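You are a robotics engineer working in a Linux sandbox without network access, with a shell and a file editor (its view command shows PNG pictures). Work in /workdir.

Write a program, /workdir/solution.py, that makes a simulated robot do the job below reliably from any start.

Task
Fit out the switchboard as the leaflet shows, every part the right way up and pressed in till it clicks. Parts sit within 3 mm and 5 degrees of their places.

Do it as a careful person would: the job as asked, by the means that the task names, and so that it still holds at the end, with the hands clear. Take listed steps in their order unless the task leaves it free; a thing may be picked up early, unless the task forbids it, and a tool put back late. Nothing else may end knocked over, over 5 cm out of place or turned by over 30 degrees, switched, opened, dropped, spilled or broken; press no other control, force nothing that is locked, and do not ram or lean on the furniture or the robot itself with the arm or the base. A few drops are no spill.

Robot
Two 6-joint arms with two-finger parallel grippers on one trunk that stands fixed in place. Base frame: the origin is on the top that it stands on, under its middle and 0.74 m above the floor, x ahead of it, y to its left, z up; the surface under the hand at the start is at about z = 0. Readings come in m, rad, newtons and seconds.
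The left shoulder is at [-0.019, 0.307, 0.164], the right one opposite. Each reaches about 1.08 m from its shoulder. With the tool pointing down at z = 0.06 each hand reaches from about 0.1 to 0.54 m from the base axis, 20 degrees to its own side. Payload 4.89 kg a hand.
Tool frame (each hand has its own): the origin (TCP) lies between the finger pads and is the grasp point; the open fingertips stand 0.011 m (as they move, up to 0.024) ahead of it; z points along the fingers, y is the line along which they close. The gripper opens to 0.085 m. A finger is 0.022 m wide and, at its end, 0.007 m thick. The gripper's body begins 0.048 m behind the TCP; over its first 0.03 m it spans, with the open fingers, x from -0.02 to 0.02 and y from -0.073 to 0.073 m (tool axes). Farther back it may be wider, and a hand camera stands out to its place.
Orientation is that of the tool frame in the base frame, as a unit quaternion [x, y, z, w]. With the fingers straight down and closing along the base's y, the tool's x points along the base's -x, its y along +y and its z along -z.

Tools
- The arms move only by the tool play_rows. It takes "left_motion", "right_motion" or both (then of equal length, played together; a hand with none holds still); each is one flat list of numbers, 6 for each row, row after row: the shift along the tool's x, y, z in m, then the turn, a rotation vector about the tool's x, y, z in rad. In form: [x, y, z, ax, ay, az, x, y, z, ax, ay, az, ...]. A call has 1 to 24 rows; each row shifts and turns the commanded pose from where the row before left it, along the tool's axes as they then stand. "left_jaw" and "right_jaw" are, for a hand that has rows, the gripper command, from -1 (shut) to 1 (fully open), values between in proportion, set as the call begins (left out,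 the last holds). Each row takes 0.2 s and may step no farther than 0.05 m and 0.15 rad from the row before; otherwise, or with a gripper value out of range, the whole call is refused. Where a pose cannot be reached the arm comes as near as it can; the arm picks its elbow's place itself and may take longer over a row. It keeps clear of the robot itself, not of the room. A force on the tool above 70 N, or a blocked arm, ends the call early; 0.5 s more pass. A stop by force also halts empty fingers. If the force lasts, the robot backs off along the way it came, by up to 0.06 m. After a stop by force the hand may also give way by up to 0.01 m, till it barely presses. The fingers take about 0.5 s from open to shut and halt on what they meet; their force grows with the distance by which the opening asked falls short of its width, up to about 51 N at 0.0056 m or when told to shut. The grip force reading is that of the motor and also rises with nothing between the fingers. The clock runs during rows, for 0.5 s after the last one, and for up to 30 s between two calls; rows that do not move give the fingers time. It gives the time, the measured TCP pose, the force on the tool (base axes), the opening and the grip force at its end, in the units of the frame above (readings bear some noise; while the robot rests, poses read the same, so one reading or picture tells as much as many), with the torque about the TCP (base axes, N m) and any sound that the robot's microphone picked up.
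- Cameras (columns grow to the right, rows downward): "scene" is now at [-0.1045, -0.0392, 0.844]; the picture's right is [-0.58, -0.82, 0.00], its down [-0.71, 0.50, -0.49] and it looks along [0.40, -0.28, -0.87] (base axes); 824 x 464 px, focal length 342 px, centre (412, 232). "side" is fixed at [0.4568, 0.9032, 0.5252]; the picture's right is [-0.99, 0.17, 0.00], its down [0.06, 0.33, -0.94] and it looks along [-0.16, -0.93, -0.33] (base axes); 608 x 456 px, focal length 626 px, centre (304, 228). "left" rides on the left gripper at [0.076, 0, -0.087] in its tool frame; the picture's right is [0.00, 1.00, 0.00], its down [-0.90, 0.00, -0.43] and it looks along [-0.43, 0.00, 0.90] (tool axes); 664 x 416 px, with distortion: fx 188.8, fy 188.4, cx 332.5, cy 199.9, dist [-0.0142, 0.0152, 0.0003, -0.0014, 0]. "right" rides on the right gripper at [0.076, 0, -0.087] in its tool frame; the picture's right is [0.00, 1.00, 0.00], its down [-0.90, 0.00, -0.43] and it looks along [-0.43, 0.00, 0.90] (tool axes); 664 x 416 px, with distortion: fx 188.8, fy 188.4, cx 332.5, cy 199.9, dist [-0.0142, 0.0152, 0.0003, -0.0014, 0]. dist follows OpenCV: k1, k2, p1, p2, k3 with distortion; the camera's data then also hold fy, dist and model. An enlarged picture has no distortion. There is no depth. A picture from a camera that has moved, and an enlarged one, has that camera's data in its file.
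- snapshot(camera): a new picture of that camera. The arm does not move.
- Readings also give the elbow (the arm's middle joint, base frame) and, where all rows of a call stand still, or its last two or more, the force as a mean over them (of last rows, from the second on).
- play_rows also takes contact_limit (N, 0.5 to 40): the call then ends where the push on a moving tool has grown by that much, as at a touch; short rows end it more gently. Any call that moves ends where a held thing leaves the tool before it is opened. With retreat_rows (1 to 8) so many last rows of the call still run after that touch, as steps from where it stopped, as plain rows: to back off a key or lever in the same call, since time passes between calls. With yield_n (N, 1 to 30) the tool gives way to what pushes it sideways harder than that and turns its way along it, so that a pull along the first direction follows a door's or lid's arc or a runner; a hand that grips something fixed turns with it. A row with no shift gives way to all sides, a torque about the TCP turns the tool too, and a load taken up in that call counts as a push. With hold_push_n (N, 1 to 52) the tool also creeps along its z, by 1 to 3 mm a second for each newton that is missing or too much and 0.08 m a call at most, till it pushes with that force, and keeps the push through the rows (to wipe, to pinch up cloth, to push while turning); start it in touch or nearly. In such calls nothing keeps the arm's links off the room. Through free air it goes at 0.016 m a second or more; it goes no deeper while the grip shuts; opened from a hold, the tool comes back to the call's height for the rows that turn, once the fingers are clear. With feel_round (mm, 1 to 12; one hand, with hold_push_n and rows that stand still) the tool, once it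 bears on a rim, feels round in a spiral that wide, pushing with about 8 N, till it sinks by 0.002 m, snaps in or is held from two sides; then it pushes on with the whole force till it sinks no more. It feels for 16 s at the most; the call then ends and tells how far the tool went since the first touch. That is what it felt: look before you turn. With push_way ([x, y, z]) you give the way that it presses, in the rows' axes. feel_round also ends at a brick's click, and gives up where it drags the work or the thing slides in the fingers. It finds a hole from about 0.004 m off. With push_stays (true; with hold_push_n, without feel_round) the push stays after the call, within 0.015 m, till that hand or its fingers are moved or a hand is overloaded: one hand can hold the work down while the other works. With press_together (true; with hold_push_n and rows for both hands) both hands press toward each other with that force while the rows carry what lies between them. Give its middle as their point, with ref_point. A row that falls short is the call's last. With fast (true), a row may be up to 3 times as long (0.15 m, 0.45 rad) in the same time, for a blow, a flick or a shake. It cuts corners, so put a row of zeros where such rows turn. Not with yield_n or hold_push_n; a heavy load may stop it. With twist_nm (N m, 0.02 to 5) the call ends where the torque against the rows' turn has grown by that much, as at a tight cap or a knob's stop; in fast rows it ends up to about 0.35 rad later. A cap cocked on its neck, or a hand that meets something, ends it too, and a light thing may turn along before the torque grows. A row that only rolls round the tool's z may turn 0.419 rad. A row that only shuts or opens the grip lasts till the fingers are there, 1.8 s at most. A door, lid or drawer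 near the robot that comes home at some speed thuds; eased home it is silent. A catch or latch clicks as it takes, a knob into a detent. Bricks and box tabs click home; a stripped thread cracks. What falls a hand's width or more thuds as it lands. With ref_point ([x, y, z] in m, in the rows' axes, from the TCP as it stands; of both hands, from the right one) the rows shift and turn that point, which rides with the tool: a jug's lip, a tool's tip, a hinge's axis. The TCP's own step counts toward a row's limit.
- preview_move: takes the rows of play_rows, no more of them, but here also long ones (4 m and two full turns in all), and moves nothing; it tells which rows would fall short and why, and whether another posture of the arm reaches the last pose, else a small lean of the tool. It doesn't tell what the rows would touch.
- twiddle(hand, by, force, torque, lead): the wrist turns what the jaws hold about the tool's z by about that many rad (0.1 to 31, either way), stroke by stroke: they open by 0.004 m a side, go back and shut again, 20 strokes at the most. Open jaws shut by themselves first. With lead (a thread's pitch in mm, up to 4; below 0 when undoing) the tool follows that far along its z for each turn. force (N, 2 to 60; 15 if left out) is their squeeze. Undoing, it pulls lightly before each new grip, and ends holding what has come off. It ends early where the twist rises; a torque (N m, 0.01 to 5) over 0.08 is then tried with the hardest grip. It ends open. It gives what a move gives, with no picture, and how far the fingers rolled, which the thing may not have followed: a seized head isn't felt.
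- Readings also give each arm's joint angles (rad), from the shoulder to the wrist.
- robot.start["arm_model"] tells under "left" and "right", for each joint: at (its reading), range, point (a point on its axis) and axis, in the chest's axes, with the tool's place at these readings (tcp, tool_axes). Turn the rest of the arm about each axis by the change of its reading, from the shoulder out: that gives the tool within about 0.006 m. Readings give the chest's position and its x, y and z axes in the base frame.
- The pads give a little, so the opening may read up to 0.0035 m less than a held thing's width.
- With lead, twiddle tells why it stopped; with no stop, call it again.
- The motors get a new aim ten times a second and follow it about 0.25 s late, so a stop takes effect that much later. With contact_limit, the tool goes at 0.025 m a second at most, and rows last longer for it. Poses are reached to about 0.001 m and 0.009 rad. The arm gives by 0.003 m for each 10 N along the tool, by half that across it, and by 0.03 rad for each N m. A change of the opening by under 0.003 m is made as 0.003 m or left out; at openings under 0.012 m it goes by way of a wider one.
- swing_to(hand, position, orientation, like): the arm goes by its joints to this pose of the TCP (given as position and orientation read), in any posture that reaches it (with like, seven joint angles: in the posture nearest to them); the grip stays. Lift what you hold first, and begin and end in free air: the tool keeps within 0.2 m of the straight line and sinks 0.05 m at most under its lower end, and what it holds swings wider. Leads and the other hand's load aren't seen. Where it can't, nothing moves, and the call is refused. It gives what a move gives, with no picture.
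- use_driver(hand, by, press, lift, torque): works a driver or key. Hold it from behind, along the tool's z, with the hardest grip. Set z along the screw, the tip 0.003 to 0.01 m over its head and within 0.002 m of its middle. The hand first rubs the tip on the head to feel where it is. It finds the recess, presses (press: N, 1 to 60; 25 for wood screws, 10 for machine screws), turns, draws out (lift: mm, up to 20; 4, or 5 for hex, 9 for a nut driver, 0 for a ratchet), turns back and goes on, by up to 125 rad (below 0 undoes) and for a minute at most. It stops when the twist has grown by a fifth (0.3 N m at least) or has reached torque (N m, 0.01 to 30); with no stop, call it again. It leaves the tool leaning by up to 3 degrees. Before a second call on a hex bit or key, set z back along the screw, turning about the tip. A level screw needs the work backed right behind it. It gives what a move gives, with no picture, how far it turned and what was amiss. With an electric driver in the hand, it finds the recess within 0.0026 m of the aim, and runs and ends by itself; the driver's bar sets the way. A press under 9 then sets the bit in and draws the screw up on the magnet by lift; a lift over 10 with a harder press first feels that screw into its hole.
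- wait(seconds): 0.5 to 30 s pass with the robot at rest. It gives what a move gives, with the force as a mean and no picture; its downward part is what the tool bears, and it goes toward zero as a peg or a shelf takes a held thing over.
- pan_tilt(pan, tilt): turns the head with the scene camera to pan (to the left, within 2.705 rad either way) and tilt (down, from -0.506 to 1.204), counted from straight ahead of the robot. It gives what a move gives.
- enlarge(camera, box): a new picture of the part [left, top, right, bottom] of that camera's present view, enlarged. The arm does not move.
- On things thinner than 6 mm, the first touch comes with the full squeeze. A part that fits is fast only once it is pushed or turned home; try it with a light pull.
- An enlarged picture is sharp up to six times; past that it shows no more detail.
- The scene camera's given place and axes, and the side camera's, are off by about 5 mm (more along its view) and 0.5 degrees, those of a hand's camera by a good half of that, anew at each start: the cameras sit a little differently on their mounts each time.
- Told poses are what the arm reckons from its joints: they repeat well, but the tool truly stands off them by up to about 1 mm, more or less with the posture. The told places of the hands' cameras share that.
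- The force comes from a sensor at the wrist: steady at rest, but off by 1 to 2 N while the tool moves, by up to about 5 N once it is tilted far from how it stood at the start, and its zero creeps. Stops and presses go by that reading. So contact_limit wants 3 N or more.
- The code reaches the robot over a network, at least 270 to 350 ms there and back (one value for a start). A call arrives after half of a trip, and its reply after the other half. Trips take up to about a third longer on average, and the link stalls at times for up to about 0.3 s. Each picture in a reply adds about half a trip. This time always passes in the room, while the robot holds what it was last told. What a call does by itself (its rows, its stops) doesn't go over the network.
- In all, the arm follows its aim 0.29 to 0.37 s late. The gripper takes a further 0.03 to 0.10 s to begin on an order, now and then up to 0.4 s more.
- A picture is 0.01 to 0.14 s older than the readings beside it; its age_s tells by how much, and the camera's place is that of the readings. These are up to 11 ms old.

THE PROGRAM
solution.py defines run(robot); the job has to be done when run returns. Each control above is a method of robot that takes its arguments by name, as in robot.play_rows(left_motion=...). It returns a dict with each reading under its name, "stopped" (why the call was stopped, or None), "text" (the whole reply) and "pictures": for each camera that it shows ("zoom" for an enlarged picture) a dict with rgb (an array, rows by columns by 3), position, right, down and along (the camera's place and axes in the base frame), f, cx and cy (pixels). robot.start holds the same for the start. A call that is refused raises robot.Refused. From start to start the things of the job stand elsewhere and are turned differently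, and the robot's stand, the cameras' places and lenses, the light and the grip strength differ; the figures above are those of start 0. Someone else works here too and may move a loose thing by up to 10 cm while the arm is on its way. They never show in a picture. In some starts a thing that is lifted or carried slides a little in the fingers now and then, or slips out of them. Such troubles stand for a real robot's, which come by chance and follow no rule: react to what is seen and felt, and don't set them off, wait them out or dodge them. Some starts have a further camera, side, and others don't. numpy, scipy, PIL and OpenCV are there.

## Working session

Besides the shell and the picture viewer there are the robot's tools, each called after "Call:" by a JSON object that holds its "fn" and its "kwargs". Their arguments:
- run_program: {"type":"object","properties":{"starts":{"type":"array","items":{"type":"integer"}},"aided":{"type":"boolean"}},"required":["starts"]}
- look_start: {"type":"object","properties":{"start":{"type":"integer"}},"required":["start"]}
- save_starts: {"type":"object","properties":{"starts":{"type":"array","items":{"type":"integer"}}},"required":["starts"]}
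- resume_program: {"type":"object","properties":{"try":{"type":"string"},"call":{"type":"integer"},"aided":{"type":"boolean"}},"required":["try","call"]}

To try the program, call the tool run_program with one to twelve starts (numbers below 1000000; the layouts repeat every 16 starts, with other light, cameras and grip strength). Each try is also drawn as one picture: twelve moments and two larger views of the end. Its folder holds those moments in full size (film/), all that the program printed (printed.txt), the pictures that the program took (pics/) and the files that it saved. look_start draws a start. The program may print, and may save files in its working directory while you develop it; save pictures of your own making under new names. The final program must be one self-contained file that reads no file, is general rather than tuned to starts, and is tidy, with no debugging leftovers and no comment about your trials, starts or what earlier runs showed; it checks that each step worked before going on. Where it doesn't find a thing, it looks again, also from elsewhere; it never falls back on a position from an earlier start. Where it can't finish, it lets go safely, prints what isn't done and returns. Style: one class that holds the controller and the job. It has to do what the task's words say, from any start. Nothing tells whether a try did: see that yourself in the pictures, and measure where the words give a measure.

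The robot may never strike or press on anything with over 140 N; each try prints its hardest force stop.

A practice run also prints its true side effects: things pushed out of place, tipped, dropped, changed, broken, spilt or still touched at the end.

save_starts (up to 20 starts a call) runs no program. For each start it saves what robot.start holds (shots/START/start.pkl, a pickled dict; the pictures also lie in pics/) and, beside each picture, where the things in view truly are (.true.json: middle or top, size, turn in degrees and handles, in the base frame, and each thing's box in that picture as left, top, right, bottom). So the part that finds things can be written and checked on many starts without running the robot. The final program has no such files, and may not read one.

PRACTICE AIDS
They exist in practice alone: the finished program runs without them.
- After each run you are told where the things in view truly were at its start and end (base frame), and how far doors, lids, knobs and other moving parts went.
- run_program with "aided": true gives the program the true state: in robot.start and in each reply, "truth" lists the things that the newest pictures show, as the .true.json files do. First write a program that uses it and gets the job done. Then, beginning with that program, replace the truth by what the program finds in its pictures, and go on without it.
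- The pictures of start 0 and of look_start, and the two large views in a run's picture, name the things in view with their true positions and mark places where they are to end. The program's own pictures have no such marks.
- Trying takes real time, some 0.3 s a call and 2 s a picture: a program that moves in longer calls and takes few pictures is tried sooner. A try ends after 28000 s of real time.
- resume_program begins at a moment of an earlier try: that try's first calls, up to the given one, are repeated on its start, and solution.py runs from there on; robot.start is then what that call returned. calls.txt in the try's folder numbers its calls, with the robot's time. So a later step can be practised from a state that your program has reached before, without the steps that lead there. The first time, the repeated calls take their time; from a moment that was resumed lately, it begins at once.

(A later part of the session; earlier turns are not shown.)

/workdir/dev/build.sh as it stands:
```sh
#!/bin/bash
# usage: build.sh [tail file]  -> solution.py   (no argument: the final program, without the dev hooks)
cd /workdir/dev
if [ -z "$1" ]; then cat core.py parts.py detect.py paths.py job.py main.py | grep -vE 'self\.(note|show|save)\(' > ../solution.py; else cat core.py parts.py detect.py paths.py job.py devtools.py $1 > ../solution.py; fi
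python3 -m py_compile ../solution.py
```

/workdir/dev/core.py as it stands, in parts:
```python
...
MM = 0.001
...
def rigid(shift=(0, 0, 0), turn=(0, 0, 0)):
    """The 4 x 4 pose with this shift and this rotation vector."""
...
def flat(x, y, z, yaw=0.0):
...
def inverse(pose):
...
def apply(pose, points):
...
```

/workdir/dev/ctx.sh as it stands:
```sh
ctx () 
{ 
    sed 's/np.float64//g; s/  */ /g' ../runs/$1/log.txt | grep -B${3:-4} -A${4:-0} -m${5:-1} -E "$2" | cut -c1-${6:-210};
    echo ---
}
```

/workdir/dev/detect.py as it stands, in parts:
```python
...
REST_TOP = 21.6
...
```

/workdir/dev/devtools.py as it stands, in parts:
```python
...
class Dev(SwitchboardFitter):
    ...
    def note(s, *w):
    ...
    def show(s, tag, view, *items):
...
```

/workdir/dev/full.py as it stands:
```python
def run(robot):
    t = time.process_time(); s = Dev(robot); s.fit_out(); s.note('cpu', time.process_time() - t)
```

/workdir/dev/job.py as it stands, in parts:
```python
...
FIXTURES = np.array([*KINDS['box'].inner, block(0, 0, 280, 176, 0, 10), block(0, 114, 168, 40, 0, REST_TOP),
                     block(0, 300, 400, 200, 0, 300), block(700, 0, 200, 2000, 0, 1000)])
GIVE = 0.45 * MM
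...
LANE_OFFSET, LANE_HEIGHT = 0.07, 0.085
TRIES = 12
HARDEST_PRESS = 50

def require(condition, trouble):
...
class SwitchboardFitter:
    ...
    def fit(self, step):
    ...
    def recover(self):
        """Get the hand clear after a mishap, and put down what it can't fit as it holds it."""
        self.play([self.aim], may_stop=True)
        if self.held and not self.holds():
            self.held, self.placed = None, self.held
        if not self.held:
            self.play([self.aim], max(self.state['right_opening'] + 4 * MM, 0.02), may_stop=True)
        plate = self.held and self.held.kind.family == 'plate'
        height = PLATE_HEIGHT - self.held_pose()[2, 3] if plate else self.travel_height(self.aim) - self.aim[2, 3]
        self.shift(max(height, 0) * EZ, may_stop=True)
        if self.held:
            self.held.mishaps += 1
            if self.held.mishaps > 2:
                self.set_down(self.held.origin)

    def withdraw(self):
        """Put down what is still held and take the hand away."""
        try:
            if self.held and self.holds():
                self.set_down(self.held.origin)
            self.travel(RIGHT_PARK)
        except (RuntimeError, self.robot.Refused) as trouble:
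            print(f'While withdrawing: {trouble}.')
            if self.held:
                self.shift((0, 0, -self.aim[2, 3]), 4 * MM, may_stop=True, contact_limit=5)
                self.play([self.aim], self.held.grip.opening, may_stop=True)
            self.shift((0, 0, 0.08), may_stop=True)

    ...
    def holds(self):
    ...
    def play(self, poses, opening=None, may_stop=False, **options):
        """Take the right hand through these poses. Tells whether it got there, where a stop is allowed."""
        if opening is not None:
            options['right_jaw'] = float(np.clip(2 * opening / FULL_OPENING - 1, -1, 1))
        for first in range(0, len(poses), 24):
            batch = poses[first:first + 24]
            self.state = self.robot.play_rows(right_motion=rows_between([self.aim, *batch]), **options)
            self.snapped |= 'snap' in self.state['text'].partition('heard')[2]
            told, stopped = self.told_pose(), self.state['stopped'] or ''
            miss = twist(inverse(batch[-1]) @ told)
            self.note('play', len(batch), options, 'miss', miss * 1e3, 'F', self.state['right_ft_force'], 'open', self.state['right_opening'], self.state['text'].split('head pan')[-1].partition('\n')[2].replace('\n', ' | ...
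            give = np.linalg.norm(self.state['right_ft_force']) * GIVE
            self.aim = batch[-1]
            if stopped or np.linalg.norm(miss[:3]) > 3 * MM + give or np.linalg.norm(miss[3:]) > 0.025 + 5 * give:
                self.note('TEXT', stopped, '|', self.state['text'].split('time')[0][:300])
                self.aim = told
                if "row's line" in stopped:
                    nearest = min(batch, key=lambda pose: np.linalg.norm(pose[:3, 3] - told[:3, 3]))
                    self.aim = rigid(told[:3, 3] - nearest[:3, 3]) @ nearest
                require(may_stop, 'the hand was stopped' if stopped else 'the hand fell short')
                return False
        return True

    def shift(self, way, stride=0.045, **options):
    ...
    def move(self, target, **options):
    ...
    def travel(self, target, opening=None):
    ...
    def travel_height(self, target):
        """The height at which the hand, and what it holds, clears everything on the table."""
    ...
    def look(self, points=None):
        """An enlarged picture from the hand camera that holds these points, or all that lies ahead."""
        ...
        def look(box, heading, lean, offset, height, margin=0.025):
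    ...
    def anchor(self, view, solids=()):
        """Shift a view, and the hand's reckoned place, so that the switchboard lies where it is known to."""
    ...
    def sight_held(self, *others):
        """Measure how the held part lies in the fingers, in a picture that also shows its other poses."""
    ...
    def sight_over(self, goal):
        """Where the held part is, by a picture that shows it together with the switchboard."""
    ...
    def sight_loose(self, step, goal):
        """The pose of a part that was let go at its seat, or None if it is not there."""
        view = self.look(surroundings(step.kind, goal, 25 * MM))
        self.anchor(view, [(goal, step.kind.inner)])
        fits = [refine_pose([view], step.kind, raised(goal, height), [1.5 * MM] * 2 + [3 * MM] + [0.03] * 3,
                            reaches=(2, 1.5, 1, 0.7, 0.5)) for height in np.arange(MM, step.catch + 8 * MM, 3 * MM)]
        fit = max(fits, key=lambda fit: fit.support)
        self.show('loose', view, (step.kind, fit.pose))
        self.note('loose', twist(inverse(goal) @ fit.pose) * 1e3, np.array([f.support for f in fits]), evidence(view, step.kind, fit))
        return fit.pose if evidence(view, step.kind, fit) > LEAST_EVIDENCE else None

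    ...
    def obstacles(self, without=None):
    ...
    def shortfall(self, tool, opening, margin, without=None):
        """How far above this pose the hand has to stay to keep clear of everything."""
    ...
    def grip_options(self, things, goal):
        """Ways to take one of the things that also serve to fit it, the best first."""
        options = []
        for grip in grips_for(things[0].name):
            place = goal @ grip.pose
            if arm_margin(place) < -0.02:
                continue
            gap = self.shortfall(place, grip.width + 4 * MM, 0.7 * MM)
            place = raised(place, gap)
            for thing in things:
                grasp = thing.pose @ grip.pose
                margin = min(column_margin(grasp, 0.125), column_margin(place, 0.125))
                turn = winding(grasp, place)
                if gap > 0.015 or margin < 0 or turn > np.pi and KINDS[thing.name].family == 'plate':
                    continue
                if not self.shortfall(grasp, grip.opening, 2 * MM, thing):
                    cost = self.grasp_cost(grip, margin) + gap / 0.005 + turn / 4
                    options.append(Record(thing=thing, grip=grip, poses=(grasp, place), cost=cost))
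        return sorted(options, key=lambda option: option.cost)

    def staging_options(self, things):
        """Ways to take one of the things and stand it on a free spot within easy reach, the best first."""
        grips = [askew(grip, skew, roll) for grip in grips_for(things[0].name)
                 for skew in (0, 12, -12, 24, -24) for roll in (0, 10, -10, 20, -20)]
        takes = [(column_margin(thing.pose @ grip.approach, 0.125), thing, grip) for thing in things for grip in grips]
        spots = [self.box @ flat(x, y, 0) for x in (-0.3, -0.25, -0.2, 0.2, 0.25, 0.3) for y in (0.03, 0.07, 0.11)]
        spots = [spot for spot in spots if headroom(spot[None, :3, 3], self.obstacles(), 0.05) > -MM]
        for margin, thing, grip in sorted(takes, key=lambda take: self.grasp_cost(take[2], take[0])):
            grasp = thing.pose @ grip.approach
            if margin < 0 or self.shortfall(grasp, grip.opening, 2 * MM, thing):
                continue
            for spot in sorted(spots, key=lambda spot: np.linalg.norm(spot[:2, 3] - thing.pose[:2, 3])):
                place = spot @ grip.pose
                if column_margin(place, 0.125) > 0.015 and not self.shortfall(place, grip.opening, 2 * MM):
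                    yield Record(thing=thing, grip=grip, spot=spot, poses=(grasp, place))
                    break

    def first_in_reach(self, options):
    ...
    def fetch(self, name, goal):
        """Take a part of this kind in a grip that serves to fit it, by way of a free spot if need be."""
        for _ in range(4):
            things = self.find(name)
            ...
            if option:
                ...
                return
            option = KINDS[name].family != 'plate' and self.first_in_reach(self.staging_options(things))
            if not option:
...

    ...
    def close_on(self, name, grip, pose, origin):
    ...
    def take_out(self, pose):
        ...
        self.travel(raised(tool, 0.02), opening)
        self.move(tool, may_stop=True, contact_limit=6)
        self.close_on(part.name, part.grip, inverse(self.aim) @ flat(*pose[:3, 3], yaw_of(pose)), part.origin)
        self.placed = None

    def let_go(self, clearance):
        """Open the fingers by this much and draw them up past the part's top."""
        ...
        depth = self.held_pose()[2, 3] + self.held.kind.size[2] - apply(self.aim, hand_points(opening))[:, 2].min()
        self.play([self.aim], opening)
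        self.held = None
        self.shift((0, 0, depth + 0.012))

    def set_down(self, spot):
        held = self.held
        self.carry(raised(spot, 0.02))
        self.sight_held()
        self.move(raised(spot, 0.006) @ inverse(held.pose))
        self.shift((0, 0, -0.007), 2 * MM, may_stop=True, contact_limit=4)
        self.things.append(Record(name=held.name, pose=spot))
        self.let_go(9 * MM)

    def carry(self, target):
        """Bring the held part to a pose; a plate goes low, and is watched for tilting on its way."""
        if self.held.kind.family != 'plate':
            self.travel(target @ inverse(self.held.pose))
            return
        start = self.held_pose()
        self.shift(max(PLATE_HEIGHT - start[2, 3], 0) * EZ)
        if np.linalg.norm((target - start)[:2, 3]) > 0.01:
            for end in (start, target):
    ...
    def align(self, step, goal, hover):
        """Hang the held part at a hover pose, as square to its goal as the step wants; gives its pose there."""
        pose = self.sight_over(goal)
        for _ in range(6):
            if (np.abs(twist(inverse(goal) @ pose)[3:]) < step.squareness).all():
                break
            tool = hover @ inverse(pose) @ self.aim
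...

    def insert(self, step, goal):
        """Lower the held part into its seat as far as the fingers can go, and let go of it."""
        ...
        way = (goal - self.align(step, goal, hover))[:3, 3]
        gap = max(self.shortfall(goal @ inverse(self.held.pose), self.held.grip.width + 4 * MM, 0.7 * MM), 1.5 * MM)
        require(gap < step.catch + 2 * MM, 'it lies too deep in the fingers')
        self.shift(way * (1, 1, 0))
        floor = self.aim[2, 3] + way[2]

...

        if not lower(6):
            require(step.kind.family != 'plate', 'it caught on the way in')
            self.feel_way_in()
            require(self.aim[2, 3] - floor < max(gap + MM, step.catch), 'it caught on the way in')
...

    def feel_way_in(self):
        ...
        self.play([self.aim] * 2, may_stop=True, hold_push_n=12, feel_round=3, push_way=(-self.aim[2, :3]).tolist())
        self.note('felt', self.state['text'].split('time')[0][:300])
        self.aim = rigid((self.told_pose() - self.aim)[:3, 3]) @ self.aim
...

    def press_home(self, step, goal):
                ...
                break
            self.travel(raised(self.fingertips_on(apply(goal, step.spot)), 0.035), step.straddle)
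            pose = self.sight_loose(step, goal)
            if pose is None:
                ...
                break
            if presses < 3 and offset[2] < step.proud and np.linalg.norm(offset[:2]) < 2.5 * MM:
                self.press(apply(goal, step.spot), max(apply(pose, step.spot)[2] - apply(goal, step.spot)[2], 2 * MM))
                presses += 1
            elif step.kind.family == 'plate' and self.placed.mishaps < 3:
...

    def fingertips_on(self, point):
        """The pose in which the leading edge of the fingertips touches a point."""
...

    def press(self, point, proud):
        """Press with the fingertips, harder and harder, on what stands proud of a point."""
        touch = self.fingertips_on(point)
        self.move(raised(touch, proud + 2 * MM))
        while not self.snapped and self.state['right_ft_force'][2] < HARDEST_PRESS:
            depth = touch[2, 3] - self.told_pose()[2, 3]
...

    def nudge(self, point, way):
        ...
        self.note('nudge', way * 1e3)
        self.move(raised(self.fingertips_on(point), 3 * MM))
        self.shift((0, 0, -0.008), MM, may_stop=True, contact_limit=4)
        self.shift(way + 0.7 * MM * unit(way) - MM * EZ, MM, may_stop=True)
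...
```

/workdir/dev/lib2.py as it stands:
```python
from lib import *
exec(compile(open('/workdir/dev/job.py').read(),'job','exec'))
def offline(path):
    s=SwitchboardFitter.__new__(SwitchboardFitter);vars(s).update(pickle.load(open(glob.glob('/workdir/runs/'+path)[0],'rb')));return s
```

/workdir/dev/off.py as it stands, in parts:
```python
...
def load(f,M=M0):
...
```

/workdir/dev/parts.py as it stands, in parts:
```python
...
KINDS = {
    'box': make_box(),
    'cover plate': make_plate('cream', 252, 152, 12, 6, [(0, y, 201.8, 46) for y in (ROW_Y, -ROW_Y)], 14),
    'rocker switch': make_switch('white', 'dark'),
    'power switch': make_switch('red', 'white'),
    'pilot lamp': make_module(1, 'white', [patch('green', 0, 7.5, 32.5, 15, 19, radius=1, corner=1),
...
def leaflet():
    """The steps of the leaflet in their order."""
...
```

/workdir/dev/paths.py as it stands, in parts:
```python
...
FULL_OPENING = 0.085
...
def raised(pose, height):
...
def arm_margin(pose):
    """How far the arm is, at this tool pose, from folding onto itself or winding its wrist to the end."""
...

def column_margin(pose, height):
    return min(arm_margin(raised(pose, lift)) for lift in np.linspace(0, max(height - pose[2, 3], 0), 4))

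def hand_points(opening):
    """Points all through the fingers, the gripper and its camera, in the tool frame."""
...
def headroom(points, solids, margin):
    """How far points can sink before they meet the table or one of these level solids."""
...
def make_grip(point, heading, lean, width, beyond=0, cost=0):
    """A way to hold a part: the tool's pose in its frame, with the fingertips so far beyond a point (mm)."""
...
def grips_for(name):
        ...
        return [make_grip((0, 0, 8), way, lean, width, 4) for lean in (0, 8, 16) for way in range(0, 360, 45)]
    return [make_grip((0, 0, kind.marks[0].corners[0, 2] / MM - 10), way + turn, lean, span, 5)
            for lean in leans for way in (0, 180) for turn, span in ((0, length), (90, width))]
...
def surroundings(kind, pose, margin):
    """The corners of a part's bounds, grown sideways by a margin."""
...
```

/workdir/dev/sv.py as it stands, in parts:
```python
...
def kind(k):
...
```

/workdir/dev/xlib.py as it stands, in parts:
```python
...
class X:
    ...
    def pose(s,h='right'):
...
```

```bash
cd /workdir/dev; cat p6.py lib.py; cat off.py | head -50; ls ../runs/028_start27 | grep -v '^v' | tr '\n' ' '; . ./ctx.sh; ctx 028_start37 'hand was stopped' 5 4 1 260
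```

```text
from lib2 import *
s=offline('028_start26/state_05.pkl');s.steps=leaflet();s.things=[];s.placed=None
def grad(T): return np.array([arm_margin(rigid(MM*w)@T)-arm_margin(T) for w in np.eye(3)])/MM
for by in (-0.4,-0.45,-0.5):
  s.box=flat(0.273,by,0,-np.pi/2);print('BOX',by)
  for i,st in enumerate(s.steps):
    s.fitted=s.steps[:i];goal=s.box@rigid(st.shift);o=[]
    for g in grips_for(st.name):
        P=goal@g.pose;gap=s.shortfall(P,g.width+4*MM,.7*MM)
        if gap>0.015: continue
        m=column_margin(raised(P,gap),0.125)
        if st.kind.family=='plug': m=min(m,column_margin((s.box@flat(42*MM*(1 if 'night' in st.name else -1),114*MM,REST_TOP*MM))@g.pose,0.125))
        o.append((round(m*1e3),round(gap*1e3),tuple(int(x) for x in g.label),g.cost))
    good=[x for x in o if x[0]>=12]
    if len(good)<8 or st.kind.family=='plug': print(' ',i,st.name[:8],len(good),[x[:3] for x in sorted(o,reverse=True)[:3]],'cheap',[x[:3] for x in sorted(good,key=lambda x:x[3]+x[1]/5)[:2]])
s.box=flat(0.273,-0.4,0,-np.pi/2);print(grad(raised(s.box@rigid(s.steps[1].shift),0.037)@make_grip((3.115,0,26),180,40,45,8).pose))
import sys,pickle,glob,os,time
sys.path.insert(0,'/workdir');sys.path.insert(0,'/workdir/dev')
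from off import *
for _f in ('parts','detect','paths'): exec(compile(open(f'/workdir/dev/{_f}.py').read(),_f,'exec'))
import pickle,sys,glob,os
sys.path.insert(0,'/workdir/dev');sys.path.insert(0,'/workdir')
from core import *
from mont import mont
np.set_printoptions(precision=2,suppress=True,linewidth=170)
M0=np.eye(4);M0[:3,:3]=np.c_[[0,1,0],[-np.cos(np.radians(25.5)),0,-np.sin(np.radians(25.5))],[-np.sin(np.radians(25.5)),0,np.cos(np.radians(25.5))]];M0[:3,3]=[0.0767,0,-0.087]
def load(f,M=M0):
    p=pickle.load(open(f,'rb'))
    C=np.eye(4);C[:3,:3]=Rotation.from_matrix(np.c_[p['right'],p['down'],p['along']]).as_matrix();C[:3,3]=p['position']
    tool=C@inverse(M0);tool[:3,3]=(tool[:3,3]+p['tool'][0])/2
    return Record(raw=p['rgb'],image=cv2.GaussianBlur(p['rgb'].astype(np.float32),(0,0),0.8),f=p['f'],centre=np.array([p['cx'],p['cy']]),tool=tool,pose=tool@M,solids=[],name=os.path.basename(f))
def draw(v,model,pose,solids=(),img=None,k=2,reach=0.5):
    if img is None:
        img=cv2.resize(np.clip((v.raw/255.)**0.7*255,0,255).astype(np.uint8),None,fx=k,fy=k,interpolation=cv2.INTER_CUBIC)
    s=match_edges(v,model,pose,solids,reach*MM)
    if len(s.points):
        e=edge_errors(v,s,pose)
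        for p,st,w,ee in zip(s.pixels,s.stride,s.weight,e):
            a=((p-st*0.25+0.5)*k-0.5)*16;b=((p+st*0.25+0.5)*k-0.5)*16
            cv2.line(img,tuple(a.astype(int)),tuple(b.astype(int)),(0,255,0) if w>0.2 and abs(ee)<0.25*MM else (255,0,255),1,cv2.LINE_AA,4)
    return img
I6=np.eye(6)
def planar(ext,step,aext,astep): return move_grid((I6[0],ext*MM,step*MM),(I6[1],ext*MM,step*MM),(I6[5],np.radians(aext),np.radians(astep)))
def mk(*e,inner=None): return Record(family='',edges=np.vstack(e),inner=np.array(inner if inner else [block(0,0,0,0,-99,-99)]))
def gridded(v,pose,hw,hl,ppm,tick=5,off=(0,0),gain=0.6):
    raw=Record(**vars(v));raw.image=v.raw.astype(np.float32)
    im=rectify(raw,pose@flat(off[0]*MM,off[1]*MM,0),hw*MM,hl*MM,MM/ppm)
    im=np.ascontiguousarray((np.clip(im/max(np.percentile(im,99.5),60),0,1)**gain*255).astype(np.uint8))
    o=im.copy()
    for x in range(int(np.ceil((off[0]-hw)/tick))*tick,int(off[0]+hw)+1,tick):
        u=int(round((x-off[0]+hw)*ppm-.5));cv2.line(o,(u,0),(u,9999),(0,255,255),1)
    for y in range(int(np.ceil((off[1]-hl)/tick))*tick,int(off[1]+hl)+1,tick):
        u=int(round((hl-y+off[1])*ppm-.5));cv2.line(o,(0,u),(9999,u),(0,255,255),1)
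    im=cv2.addWeighted(im,.7,o,.3,0)
    for x in range(int(np.ceil((off[0]-hw)/tick))*tick,int(off[0]+hw)+1,tick):
        if x%(2*tick)==0:cv2.putText(im,str(x),(int((x-off[0]+hw)*ppm)+1,10),0,.35,(255,0,255))
    for y in range(int(np.ceil((off[1]-hl)/tick))*tick,int(off[1]+hl)+1,tick):
        if y%(2*tick)==0:cv2.putText(im,str(y),(0,int((hl-y+off[1])*ppm)-1),0,.35,(255,0,255))
    return im
def locate(v,m,x,y,a,ext=2.5,z=0,aext=1.5):
    T=search_pose(v,m,flat(x,y,z,np.radians(a)),(),planar(ext,0.2,aext,0.25))
    return refine_pose([v],m,T,[3e-3,3e-3,2e-4,.001,.001,.02]).pose
def side(T,axis,d):
    n=np.array(axis,float);P=np.eye(4);P[:3,:3]=np.c_[np.cross(EZ,n),EZ,n];P[:3,3]=n*d*MM;return T@P
def tri(obs):
    A=np.zeros((3,3));b=np.zeros(3)
    for v,px in obs:
        d=unit(v.pose[:3,:3]@np.r_[(np.array(px)-v.centre)/v.f,1]);P=np.eye(3)-np.outer(d,d);A+=P;b+=P@v.pose[:3,3]
    return np.linalg.solve(A,b)
def pfit(build,par,free,views,poses,groups,reaches=(1.5,1.0,0.6,0.45,0.4),solids=(),fixz=True,vs=0.25e-3):
calls.txt film film.png log.txt pics printed.txt solution.py state_01.pkl state_02.pkl state_03.pkl state_04.pkl state_05.pkl state_06.pkl state_07.pkl state_08.pkl state_09.pkl state_10.pkl state_11.pkl state_12.pkl state_13.pkl state_14.pkl state_15.pkl state_16.pkl state_17.pkl state_18.pkl state_19.pkl [371 636] loose [ -0.91 -0.5 17.3 32.04 -12. -1.32] [0.93 0.93 0.83 0.8 0.78 0.75 0.94 0.82] 0.94
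[373 641] play 15 {'right_jaw': 0.15294117647058814} miss [ 0.48 0.64 -0.4 0.36 1.78 -0.14] F [-1.9, 2.2, 2.5] open 0.0496 
[374 643] play 1 {'contact_limit': 6} miss [ 0.04 0.24 -0.34 1.61 3.03 0.52] F [-1.6, 1.4, 2.0] open 0.0496 
[375 645] play 1 {'right_jaw': -1.0} miss [ 1.97 2.64 -2.48 -19.05 -2.6 -8.86] F [-0.2, 1.9, 6.2] open 0.0 stopped in row 1 (right hand): the held thing left the tool; the commanded pose is now the measured one
[375 645] TEXT stopped in row 1 (right hand): the held thing left the tool; the commanded pose is now the measured one | 
[375 645] TROUBLE the hand was stopped
[375 645] == 12 charging port
[376 646] play 1 {} miss [-0. 0.1 0. 8.17 -0.66 2.72] F [-0.9, 3.6, 5.7] open 0.0 
[377 648] play 1 {'right_jaw': -0.5294117647058824} miss [ 0.17 -0.1 -0.11 6.25 1.23 3.33] F [-1.8, 1.4, 2.6] open 0.02 
[378 649] play 1 {} miss [-0.78 1.07 1.03 7.6 -2.56 0.79] F [-1.6, 1.3, 1.0] open 0.02 
---
```

```bash
cd /workdir/dev; cp job.py job_028.py; cp paths.py paths_028.py
python3 - <<'EOF'
import re
s=open('job.py').read()
def rep(a,b,n=1):
    global s
    assert s.count(a)==n,(a,s.count(a))
    s=s.replace(a,b)
rep("""            batch = poses[first:first + 24]
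            self.state =""","""            batch, load = poses[first:first + 24], np.linalg.norm(self.state['right_ft_force'])
            self.state =""")
rep("give = np.linalg.norm(self.state['right_ft_force']) * GIVE","give = max(load, np.linalg.norm(self.state['right_ft_force'])) * GIVE")
rep("""            if self.held.mishaps > 2:
                self.set_down(self.held.origin)
""","""            if self.held.mishaps > 2:
                self.put_aside()
""")
rep("""            if self.held and self.holds():
                self.set_down(self.held.origin)
""","""            if self.held and self.holds():
                self.put_aside()
""")
rep('''        view = self.look(surroundings(step.kind, goal, 25 * MM))
        self.anchor(view, [(goal, step.kind.inner)])
''','''        tool = goal @ self.placed.grip.pose
        self.travel(raised(tool, self.travel_height(tool) - tool[2, 3]), FULL_OPENING)
        view = self.look(surroundings(step.kind, goal, 25 * MM))
        self.anchor(view, [(goal, step.kind.inner)])
''')
rep("""        fit = max(fits, key=lambda fit: fit.support)
        self.show('loose'""","""        fit = max(fits, key=lambda fit: fit.support - (fit.pose - goal)[2, 3] / 0.2)
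        self.show('loose'""")
rep("""            if arm_margin(place) < -0.02:
                continue
""","""            if arm_margin(place) < -0.01:
                continue
""")
rep("""                margin = min(column_margin(grasp, 0.125), column_margin(place, 0.125))
""","""                margin = min(column_margin(grasp), column_margin(place) - SEAT_MARGIN)
""")
rep("column_margin(thing.pose @ grip.approach, 0.125)","column_margin(thing.pose @ grip.approach)")
rep("column_margin(place, 0.125)","column_margin(place)")
rep("""        spots = [self.box @ flat(x, y, 0) for x in (-0.3, -0.25, -0.2, 0.2, 0.25, 0.3) for y in (0.03, 0.07, 0.11)]
        spots = [spot for spot in spots if headroom(spot[None, :3, 3], self.obstacles(), 0.05) > -MM]
""","")
rep("""            for spot in sorted(spots, key=lambda spot: np.linalg.norm(spot[:2, 3] - thing.pose[:2, 3])):
                place = spot @ grip.pose
                if column_margin(place) > 0.015 and not self.shortfall(place, grip.opening, 2 * MM):
                    yield Record(thing=thing, grip=grip, spot=spot, poses=(grasp, place))
                    break
""","""            spot = self.free_spot(grip.pose, grip.opening, thing.pose)
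            if spot is not None:
                yield Record(thing=thing, grip=grip, spot=spot, poses=(grasp, spot @ grip.pose))

    def free_spot(self, tool, opening, near):
        \"\"\"The nearest pose on the free table in which the hand can stand a part that it holds in this way.\"\"\"
        spots = [self.box @ flat(x, y, 0) for x in (-0.3, -0.25, -0.2, 0.2, 0.25, 0.3) for y in (0.03, 0.07, 0.11)]
        for spot in sorted(spots, key=lambda spot: np.linalg.norm(spot[:2, 3] - near[:2, 3])):
            if (headroom(spot[None, :3, 3], self.obstacles(), 0.05) > -MM and column_margin(spot @ tool) > 0.015
                    and not self.shortfall(spot @ tool, opening, 2 * MM)):
                return spot
        return None
""")
rep("""option = KINDS[name].family != 'plate' and self""","""option = KINDS[name].family in ('module', 'knob') and self""")
rep("""        self.move(tool, may_stop=True, contact_limit=6)
        self.close_on(""","""        if not self.move(tool, may_stop=True, contact_limit=6):
            self.shift((0, 0, 2 * MM))
        self.close_on(""")
rep("""        self.play([self.aim], opening)
        self.held = None
        self.shift((0, 0, depth + 0.012))

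    def set_down(self, spot):
        held = self.held
        self.carry(raised(spot, 0.02))
        self.sight_held()
        self.move(raised(spot, 0.006) @ inverse(held.pose))
        self.shift((0, 0, -0.007), 2 * MM, may_stop=True, contact_limit=4)
        self.things.append(Record(name=held.name, pose=spot))
        self.let_go(9 * MM)
""","""        self.held = None
        self.play([self.aim], opening, may_stop=True)
        self.shift((0, 0, depth + 0.012))

    def put_aside(self):
        \"\"\"Put the held part down: on a free spot if it is small and stands by itself, or else where it came from.\"\"\"
        held, spot = self.held, None
        if held.kind.family in ('module', 'knob'):
            spot = self.free_spot(inverse(held.pose), held.grip.opening, self.aim)
        self.set_down(held.origin if spot is None else spot)

    def set_down(self, spot):
        held = self.held
        self.carry(raised(spot, 0.022))
        self.move(raised(spot, 0.022) @ inverse(held.pose))
        self.shift((0, 0, -0.026), 2 * MM, may_stop=True, contact_limit=4)
        require(self.holds(), 'it slipped out of the fingers')
        self.things.append(Record(name=held.name, pose=spot))
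        self.let_go(9 * MM)
""")
rep("""        pose = self.sight_over(goal)
        for _ in range(6):
            if (np""","""        pose = self.sight_over(goal)
        for _ in range(6):
            self.depth_left(step, goal)
            if (np""")
rep("""        gap = max(self.shortfall(goal @ inverse(self.held.pose), self.held.grip.width + 4 * MM, 0.7 * MM), 1.5 * MM)
        require(gap < step.catch + 2 * MM, 'it lies too deep in the fingers')
""","""        gap = self.depth_left(step, goal)
""")
rep("""    def insert(self, step, goal):""","""    def depth_left(self, step, goal):
        \"\"\"How far short of its seat the fingers must let go of the held part; one that has slid too far is put aside.\"\"\"
        tool = goal @ inverse(self.held.pose)
        gap = max(self.shortfall(tool, self.held.grip.width + 4 * MM, 0.7 * MM), 1.5 * MM)
        if gap > step.catch + 2 * MM or column_margin(raised(tool, gap)) < SEAT_MARGIN / 4:
            self.put_aside()
            raise RuntimeError('it has slid too far in the fingers')
        return gap

    def insert(self, step, goal):""")
rep("""            require(step.kind.family != 'plate', 'it caught on the way in')
""","""            require(self.state['stopped'] and step.kind.family != 'plate', 'it would not go down')
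""")
rep("""self.note('felt', self.state['text'].split('time')[0][:300])""","""self.note('felt')""")
rep("""            self.travel(raised(self.fingertips_on(apply(goal, step.spot)), 0.035), step.straddle)
""","")
rep("""            if presses < 3 and offset[2] < step.proud and np.linalg.norm(offset[:2]) < 2.5 * MM:
                self.press(apply(goal, step.spot), max(apply(pose, step.spot)[2] - apply(goal, step.spot)[2], 2 * MM))
""","""            entered = presses < 3 and offset[2] < step.proud and np.linalg.norm(offset[:2]) < 2.5 * MM
            if entered or step.kind.family == 'module' and offset[2] < 5 * MM:
                self.press(step, goal, max(apply(pose, step.spot)[2] - apply(goal, step.spot)[2], 2 * MM))
""")
rep("""    def press(self, point, proud):
        \"\"\"Press with the fingertips, harder and harder, on what stands proud of a point.\"\"\"
        touch = self.fingertips_on(point)
        self.move(raised(touch, proud + 2 * MM))
""","""    def press(self, step, goal, proud):
        \"\"\"Press with the fingertips, harder and harder, on a part that stands proud of its seat.\"\"\"
        touch = self.fingertips_on(apply(goal, step.spot))
        self.travel(raised(touch, 0.035), step.straddle)
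        self.move(raised(touch, proud + 2 * MM), may_stop=True, contact_limit=15)
""")
rep("""        self.move(raised(self.fingertips_on(point), 3 * MM))
""","""        self.travel(raised(self.fingertips_on(point), 0.02), 0)
        self.move(raised(self.fingertips_on(point), 3 * MM), may_stop=True, contact_limit=4)
""")
rep("TRIES = 12\n","SEAT_MARGIN = 8 * MM\nTRIES = 12\n")
open('job.py','w').write(s)
s=open('paths.py').read()
rep("def column_margin(pose, height):\n    return min(arm_margin(raised(pose, lift)) for lift in np.linspace(0, max(height - pose[2, 3], 0), 4))",
    "def column_margin(pose):\n    \"\"\"The arm's least margin on the way down to a pose.\"\"\"\n    return min(arm_margin(raised(pose, lift)) for lift in np.linspace(0, max(0.125 - pose[2, 3], 0.03), 4))")
open('paths.py','w').write(s)
EOF
cat > p6.py <<'EOF'
from lib2 import *
s=offline('028_start26/state_05.pkl');s.steps=leaflet();s.things=[];s.placed=None
for by in (-0.4,-0.45,-0.5):
  s.box=flat(0.273,by,0,-np.pi/2);print('BOX',by)
  for i,st in enumerate(s.steps):
    s.fitted=s.steps[:i];goal=s.box@rigid(st.shift)
    variants=[grips_for(st.name)]
    if st.kind.family=='plug':
        w,l,_=st.kind.size/MM;top=st.kind.marks[0].corners[0,2]/MM
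        variants=[[make_grip((0,0,z),way+t,lean,sp,b) for lean in (0,8,16,24,32,40,48,56,64,-8,-16,-24) for way in (0,180) for t,sp in ((0,l),(90,w))] for z,b in ((top-10,5),(0.6*top,4),(top-7,4))]
    for G in variants:
      o=[]
      for g in G:
        P=goal@g.pose;gap=s.shortfall(P,g.width+4*MM,.7*MM)
        if gap>0.015: continue
        m=column_margin(raised(P,gap))-SEAT_MARGIN
        if st.kind.family=='plug':
            R=(s.box@flat(42*MM*(1 if 'night' in st.name else -1),114*MM,REST_TOP*MM))@g.pose
            m=min(m,column_margin(R))
            if s.shortfall(R,g.opening,2*MM): continue
        o.append((round(m*1e3),round(gap*1e3),tuple(int(x) for x in g.label[:2]),g.cost))
      good=[x for x in o if x[0]>=3]
      if len(good)<4 or st.kind.family=='plug': print(' ',i,st.name[:8],len(good),[x[:3] for x in sorted(o,reverse=True)[:3]],'cheap',[x[:3] for x in sorted(good,key=lambda x:x[3]+x[1]/5)[:2]])
EOF
python3 p6.py
```

```text
BOX -0.4
  15 cover pl 3 [(14, 11, (180, -8)), (14, 11, (0, 8)), (11, 12, (0, 16))] cheap [(14, 11, (0, 8)), (14, 11, (180, -8))]
  18 phone ad 2 [(31, 0, (270, 16)), (5, 0, (270, 8)), (-9, 0, (180, -24))] cheap [(5, 0, (270, 8)), (31, 0, (270, 16))]
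  18 phone ad 2 [(30, 0, (270, 16)), (4, 0, (270, 8)), (-13, 0, (0, 16))] cheap [(4, 0, (270, 8)), (30, 0, (270, 16))]
  18 phone ad 2 [(32, 0, (270, 16)), (7, 0, (270, 8)), (-5, 0, (180, -24))] cheap [(7, 0, (270, 8)), (32, 0, (270, 16))]
  19 night li 1 [(10, 1, (270, 16)), (-14, 0, (270, 8)), (-40, 0, (270, 0))] cheap [(10, 1, (270, 16))]
  19 night li 1 [(11, 0, (270, 16)), (-13, 0, (270, 8)), (-38, 0, (270, 0))] cheap [(11, 0, (270, 16))]
  19 night li 1 [(11, 0, (270, 16)), (-12, 0, (270, 8)), (-38, 0, (270, 0))] cheap [(11, 0, (270, 16))]
BOX -0.45
  18 phone ad 10 [(53, 0, (270, 16)), (29, 0, (270, 8)), (27, 0, (180, 48))] cheap [(29, 0, (270, 8)), (7, 0, (0, -8))]
  18 phone ad 8 [(52, 0, (270, 16)), (28, 0, (270, 8)), (28, 0, (180, 32))] cheap [(28, 0, (270, 8)), (6, 0, (0, -8))]
  18 phone ad 10 [(54, 0, (270, 16)), (31, 0, (270, 8)), (27, 0, (180, 48))] cheap [(31, 0, (270, 8)), (9, 0, (0, -8))]
  19 night li 1 [(12, 1, (270, 16)), (-13, 0, (270, 8)), (-45, 0, (270, 0))] cheap [(12, 1, (270, 16))]
  19 night li 1 [(12, 0, (270, 16)), (-12, 0, (270, 8)), (-44, 0, (270, 0))] cheap [(12, 0, (270, 16))]
  19 night li 1 [(12, 0, (270, 16)), (-12, 0, (270, 8)), (-44, 0, (270, 0))] cheap [(12, 0, (270, 16))]
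BOX -0.5
  18 phone ad 17 [(83, 0, (270, 16)), (74, 0, (180, 48)), (73, 0, (180, 40))] cheap [(21, 0, (0, 0)), (18, 0, (180, 0))]
  18 phone ad 14 [(82, 0, (270, 16)), (73, 0, (180, 32)), (62, 0, (180, 24))] cheap [(21, 0, (0, 0)), (15, 0, (180, 0))]
  18 phone ad 17 [(84, 0, (270, 16)), (74, 0, (180, 48)), (73, 0, (180, 40))] cheap [(21, 0, (0, 0)), (19, 0, (180, 0))]
  19 night li 1 [(16, 1, (270, 16)), (-10, 0, (270, 8)), (-45, 0, (270, 0))] cheap [(16, 1, (270, 16))]
  19 night li 1 [(17, 0, (270, 16)), (-9, 0, (270, 8)), (-45, 0, (270, 0))] cheap [(17, 0, (270, 16))]
  19 night li 1 [(17, 0, (270, 16)), (-9, 0, (270, 8)), (-44, 0, (270, 0))] cheap [(17, 0, (270, 16))]
```

View /workdir/start0/pics/000_scene.png

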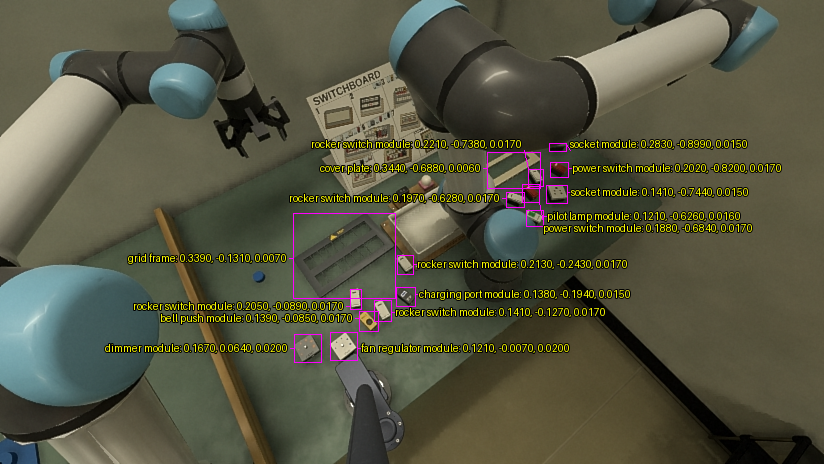

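```bash
cd /workdir/dev; cat > p7.py <<'EOF'
from lib2 import *
s=offline('028_start26/state_05.pkl');s.steps=leaflet();s.things=[];s.placed=None
s.box=flat(0.273,-0.45,0,-np.pi/2)
s.fitted=s.steps[:19];st=s.steps[19];goal=s.box@rigid(st.shift)
for z,b in ((8.8,5),(11.3,4)):
  for way,sp in ((270,36),(90,36),(0,34),(180,34)):
    for lean in (-24,-16,0,16,24,32,40,48):
        g=make_grip((0,0,z),way,lean,sp,b);P=goal@g.pose;R=(s.box@flat(42*MM,114*MM,REST_TOP*MM))@g.pose
        gap=s.shortfall(P,g.width+4*MM,.7*MM);m=column_margin(raised(P,gap))
        if m>0: print(z,way,lean,'gap',round(gap*1e3),'m',round(m*1e3),'rest m',round(column_margin(R)*1e3),[round(1e3*headroom(apply(R,hand_points(g.opening)),[(s.box,FIXTURES[i:i+1])],2*MM)) for i in (5,6)])
EOF
python3 p7.py; python3 -c "
import json,glob
for n in (0,1,2,3):
    f=sorted(glob.glob(f'/workdir/shots/{n}/pics/*scene*.true.json'))[0];d=json.load(open(f));print(n,[ (t.get('name')) for t in (d if isinstance(d,list) else d.get('things'))][:20])
    break"
```

```text
8.8 270 16 gap 1 m 20 rest m 164 [2, 24]
8.8 270 24 gap 3 m 40 rest m 197 [1, -173]
8.8 270 32 gap 4 m 53 rest m 211 [0, -205]
8.8 270 40 gap 5 m 59 rest m 221 [-1, -227]
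8.8 270 48 gap 6 m 64 rest m 225 [-2, -247]
8.8 90 -24 gap 3 m 40 rest m 70 [1, -225]
8.8 90 -16 gap 1 m 20 rest m 81 [2, -208]
8.8 0 16 gap 0 m 8 rest m 71 [2, 24]
8.8 0 24 gap 1 m 13 rest m 67 [1, 22]
8.8 0 32 gap 2 m 21 rest m 66 [0, 21]
8.8 0 40 gap 2 m 33 rest m 67 [-1, 20]
8.8 0 48 gap 3 m 46 rest m 71 [-2, 20]
8.8 180 -24 gap 1 m 13 rest m 67 [1, 22]
8.8 180 -16 gap 0 m 8 rest m 71 [2, 24]
11.3 270 16 gap 0 m 20 rest m 166 [6, 27]
11.3 270 24 gap 0 m 41 rest m 197 [4, -169]
11.3 270 32 gap 1 m 54 rest m 211 [3, -202]
11.3 270 40 gap 2 m 60 rest m 221 [2, -224]
11.3 270 48 gap 3 m 64 rest m 226 [1, -244]
11.3 90 -24 gap 0 m 41 rest m 69 [4, -222]
11.3 90 -16 gap 0 m 20 rest m 81 [6, -204]
11.3 0 16 gap 0 m 9 rest m 73 [5, 27]
11.3 0 24 gap 0 m 16 rest m 68 [4, 26]
11.3 0 32 gap 0 m 23 rest m 67 [3, 25]
11.3 0 40 gap 0 m 34 rest m 68 [2, 24]
11.3 0 48 gap 0 m 46 rest m 72 [1, 23]
11.3 180 -24 gap 0 m 16 rest m 68 [4, 26]
11.3 180 -16 gap 0 m 9 rest m 73 [5, 27]
0 ['grid frame', 'pilot lamp module', 'rocker switch module', 'rocker switch module', 'rocker switch module', 'bell push module', 'fan regulator module', 'dimmer module', 'power switch module', 'socket module', 'rocker switch module', 'rocker switch module', 'charging port module', 'power switch module', 'socket module', 'cover plate']
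```

```bash
cd /workdir/dev; python3 - <<'EOF'
s=open('paths.py').read()
a="kind.marks[0].corners[0, 2] / MM - 10), way + turn, lean, span, 5)"
assert a in s
s=s.replace(a,"0.85 * kind.marks[0].corners[0, 2] / MM - 4.5), way + turn, lean, span, 4)")
open('paths.py','w').write(s)
EOF
./build.sh full.py
```

```text
(no output)
```

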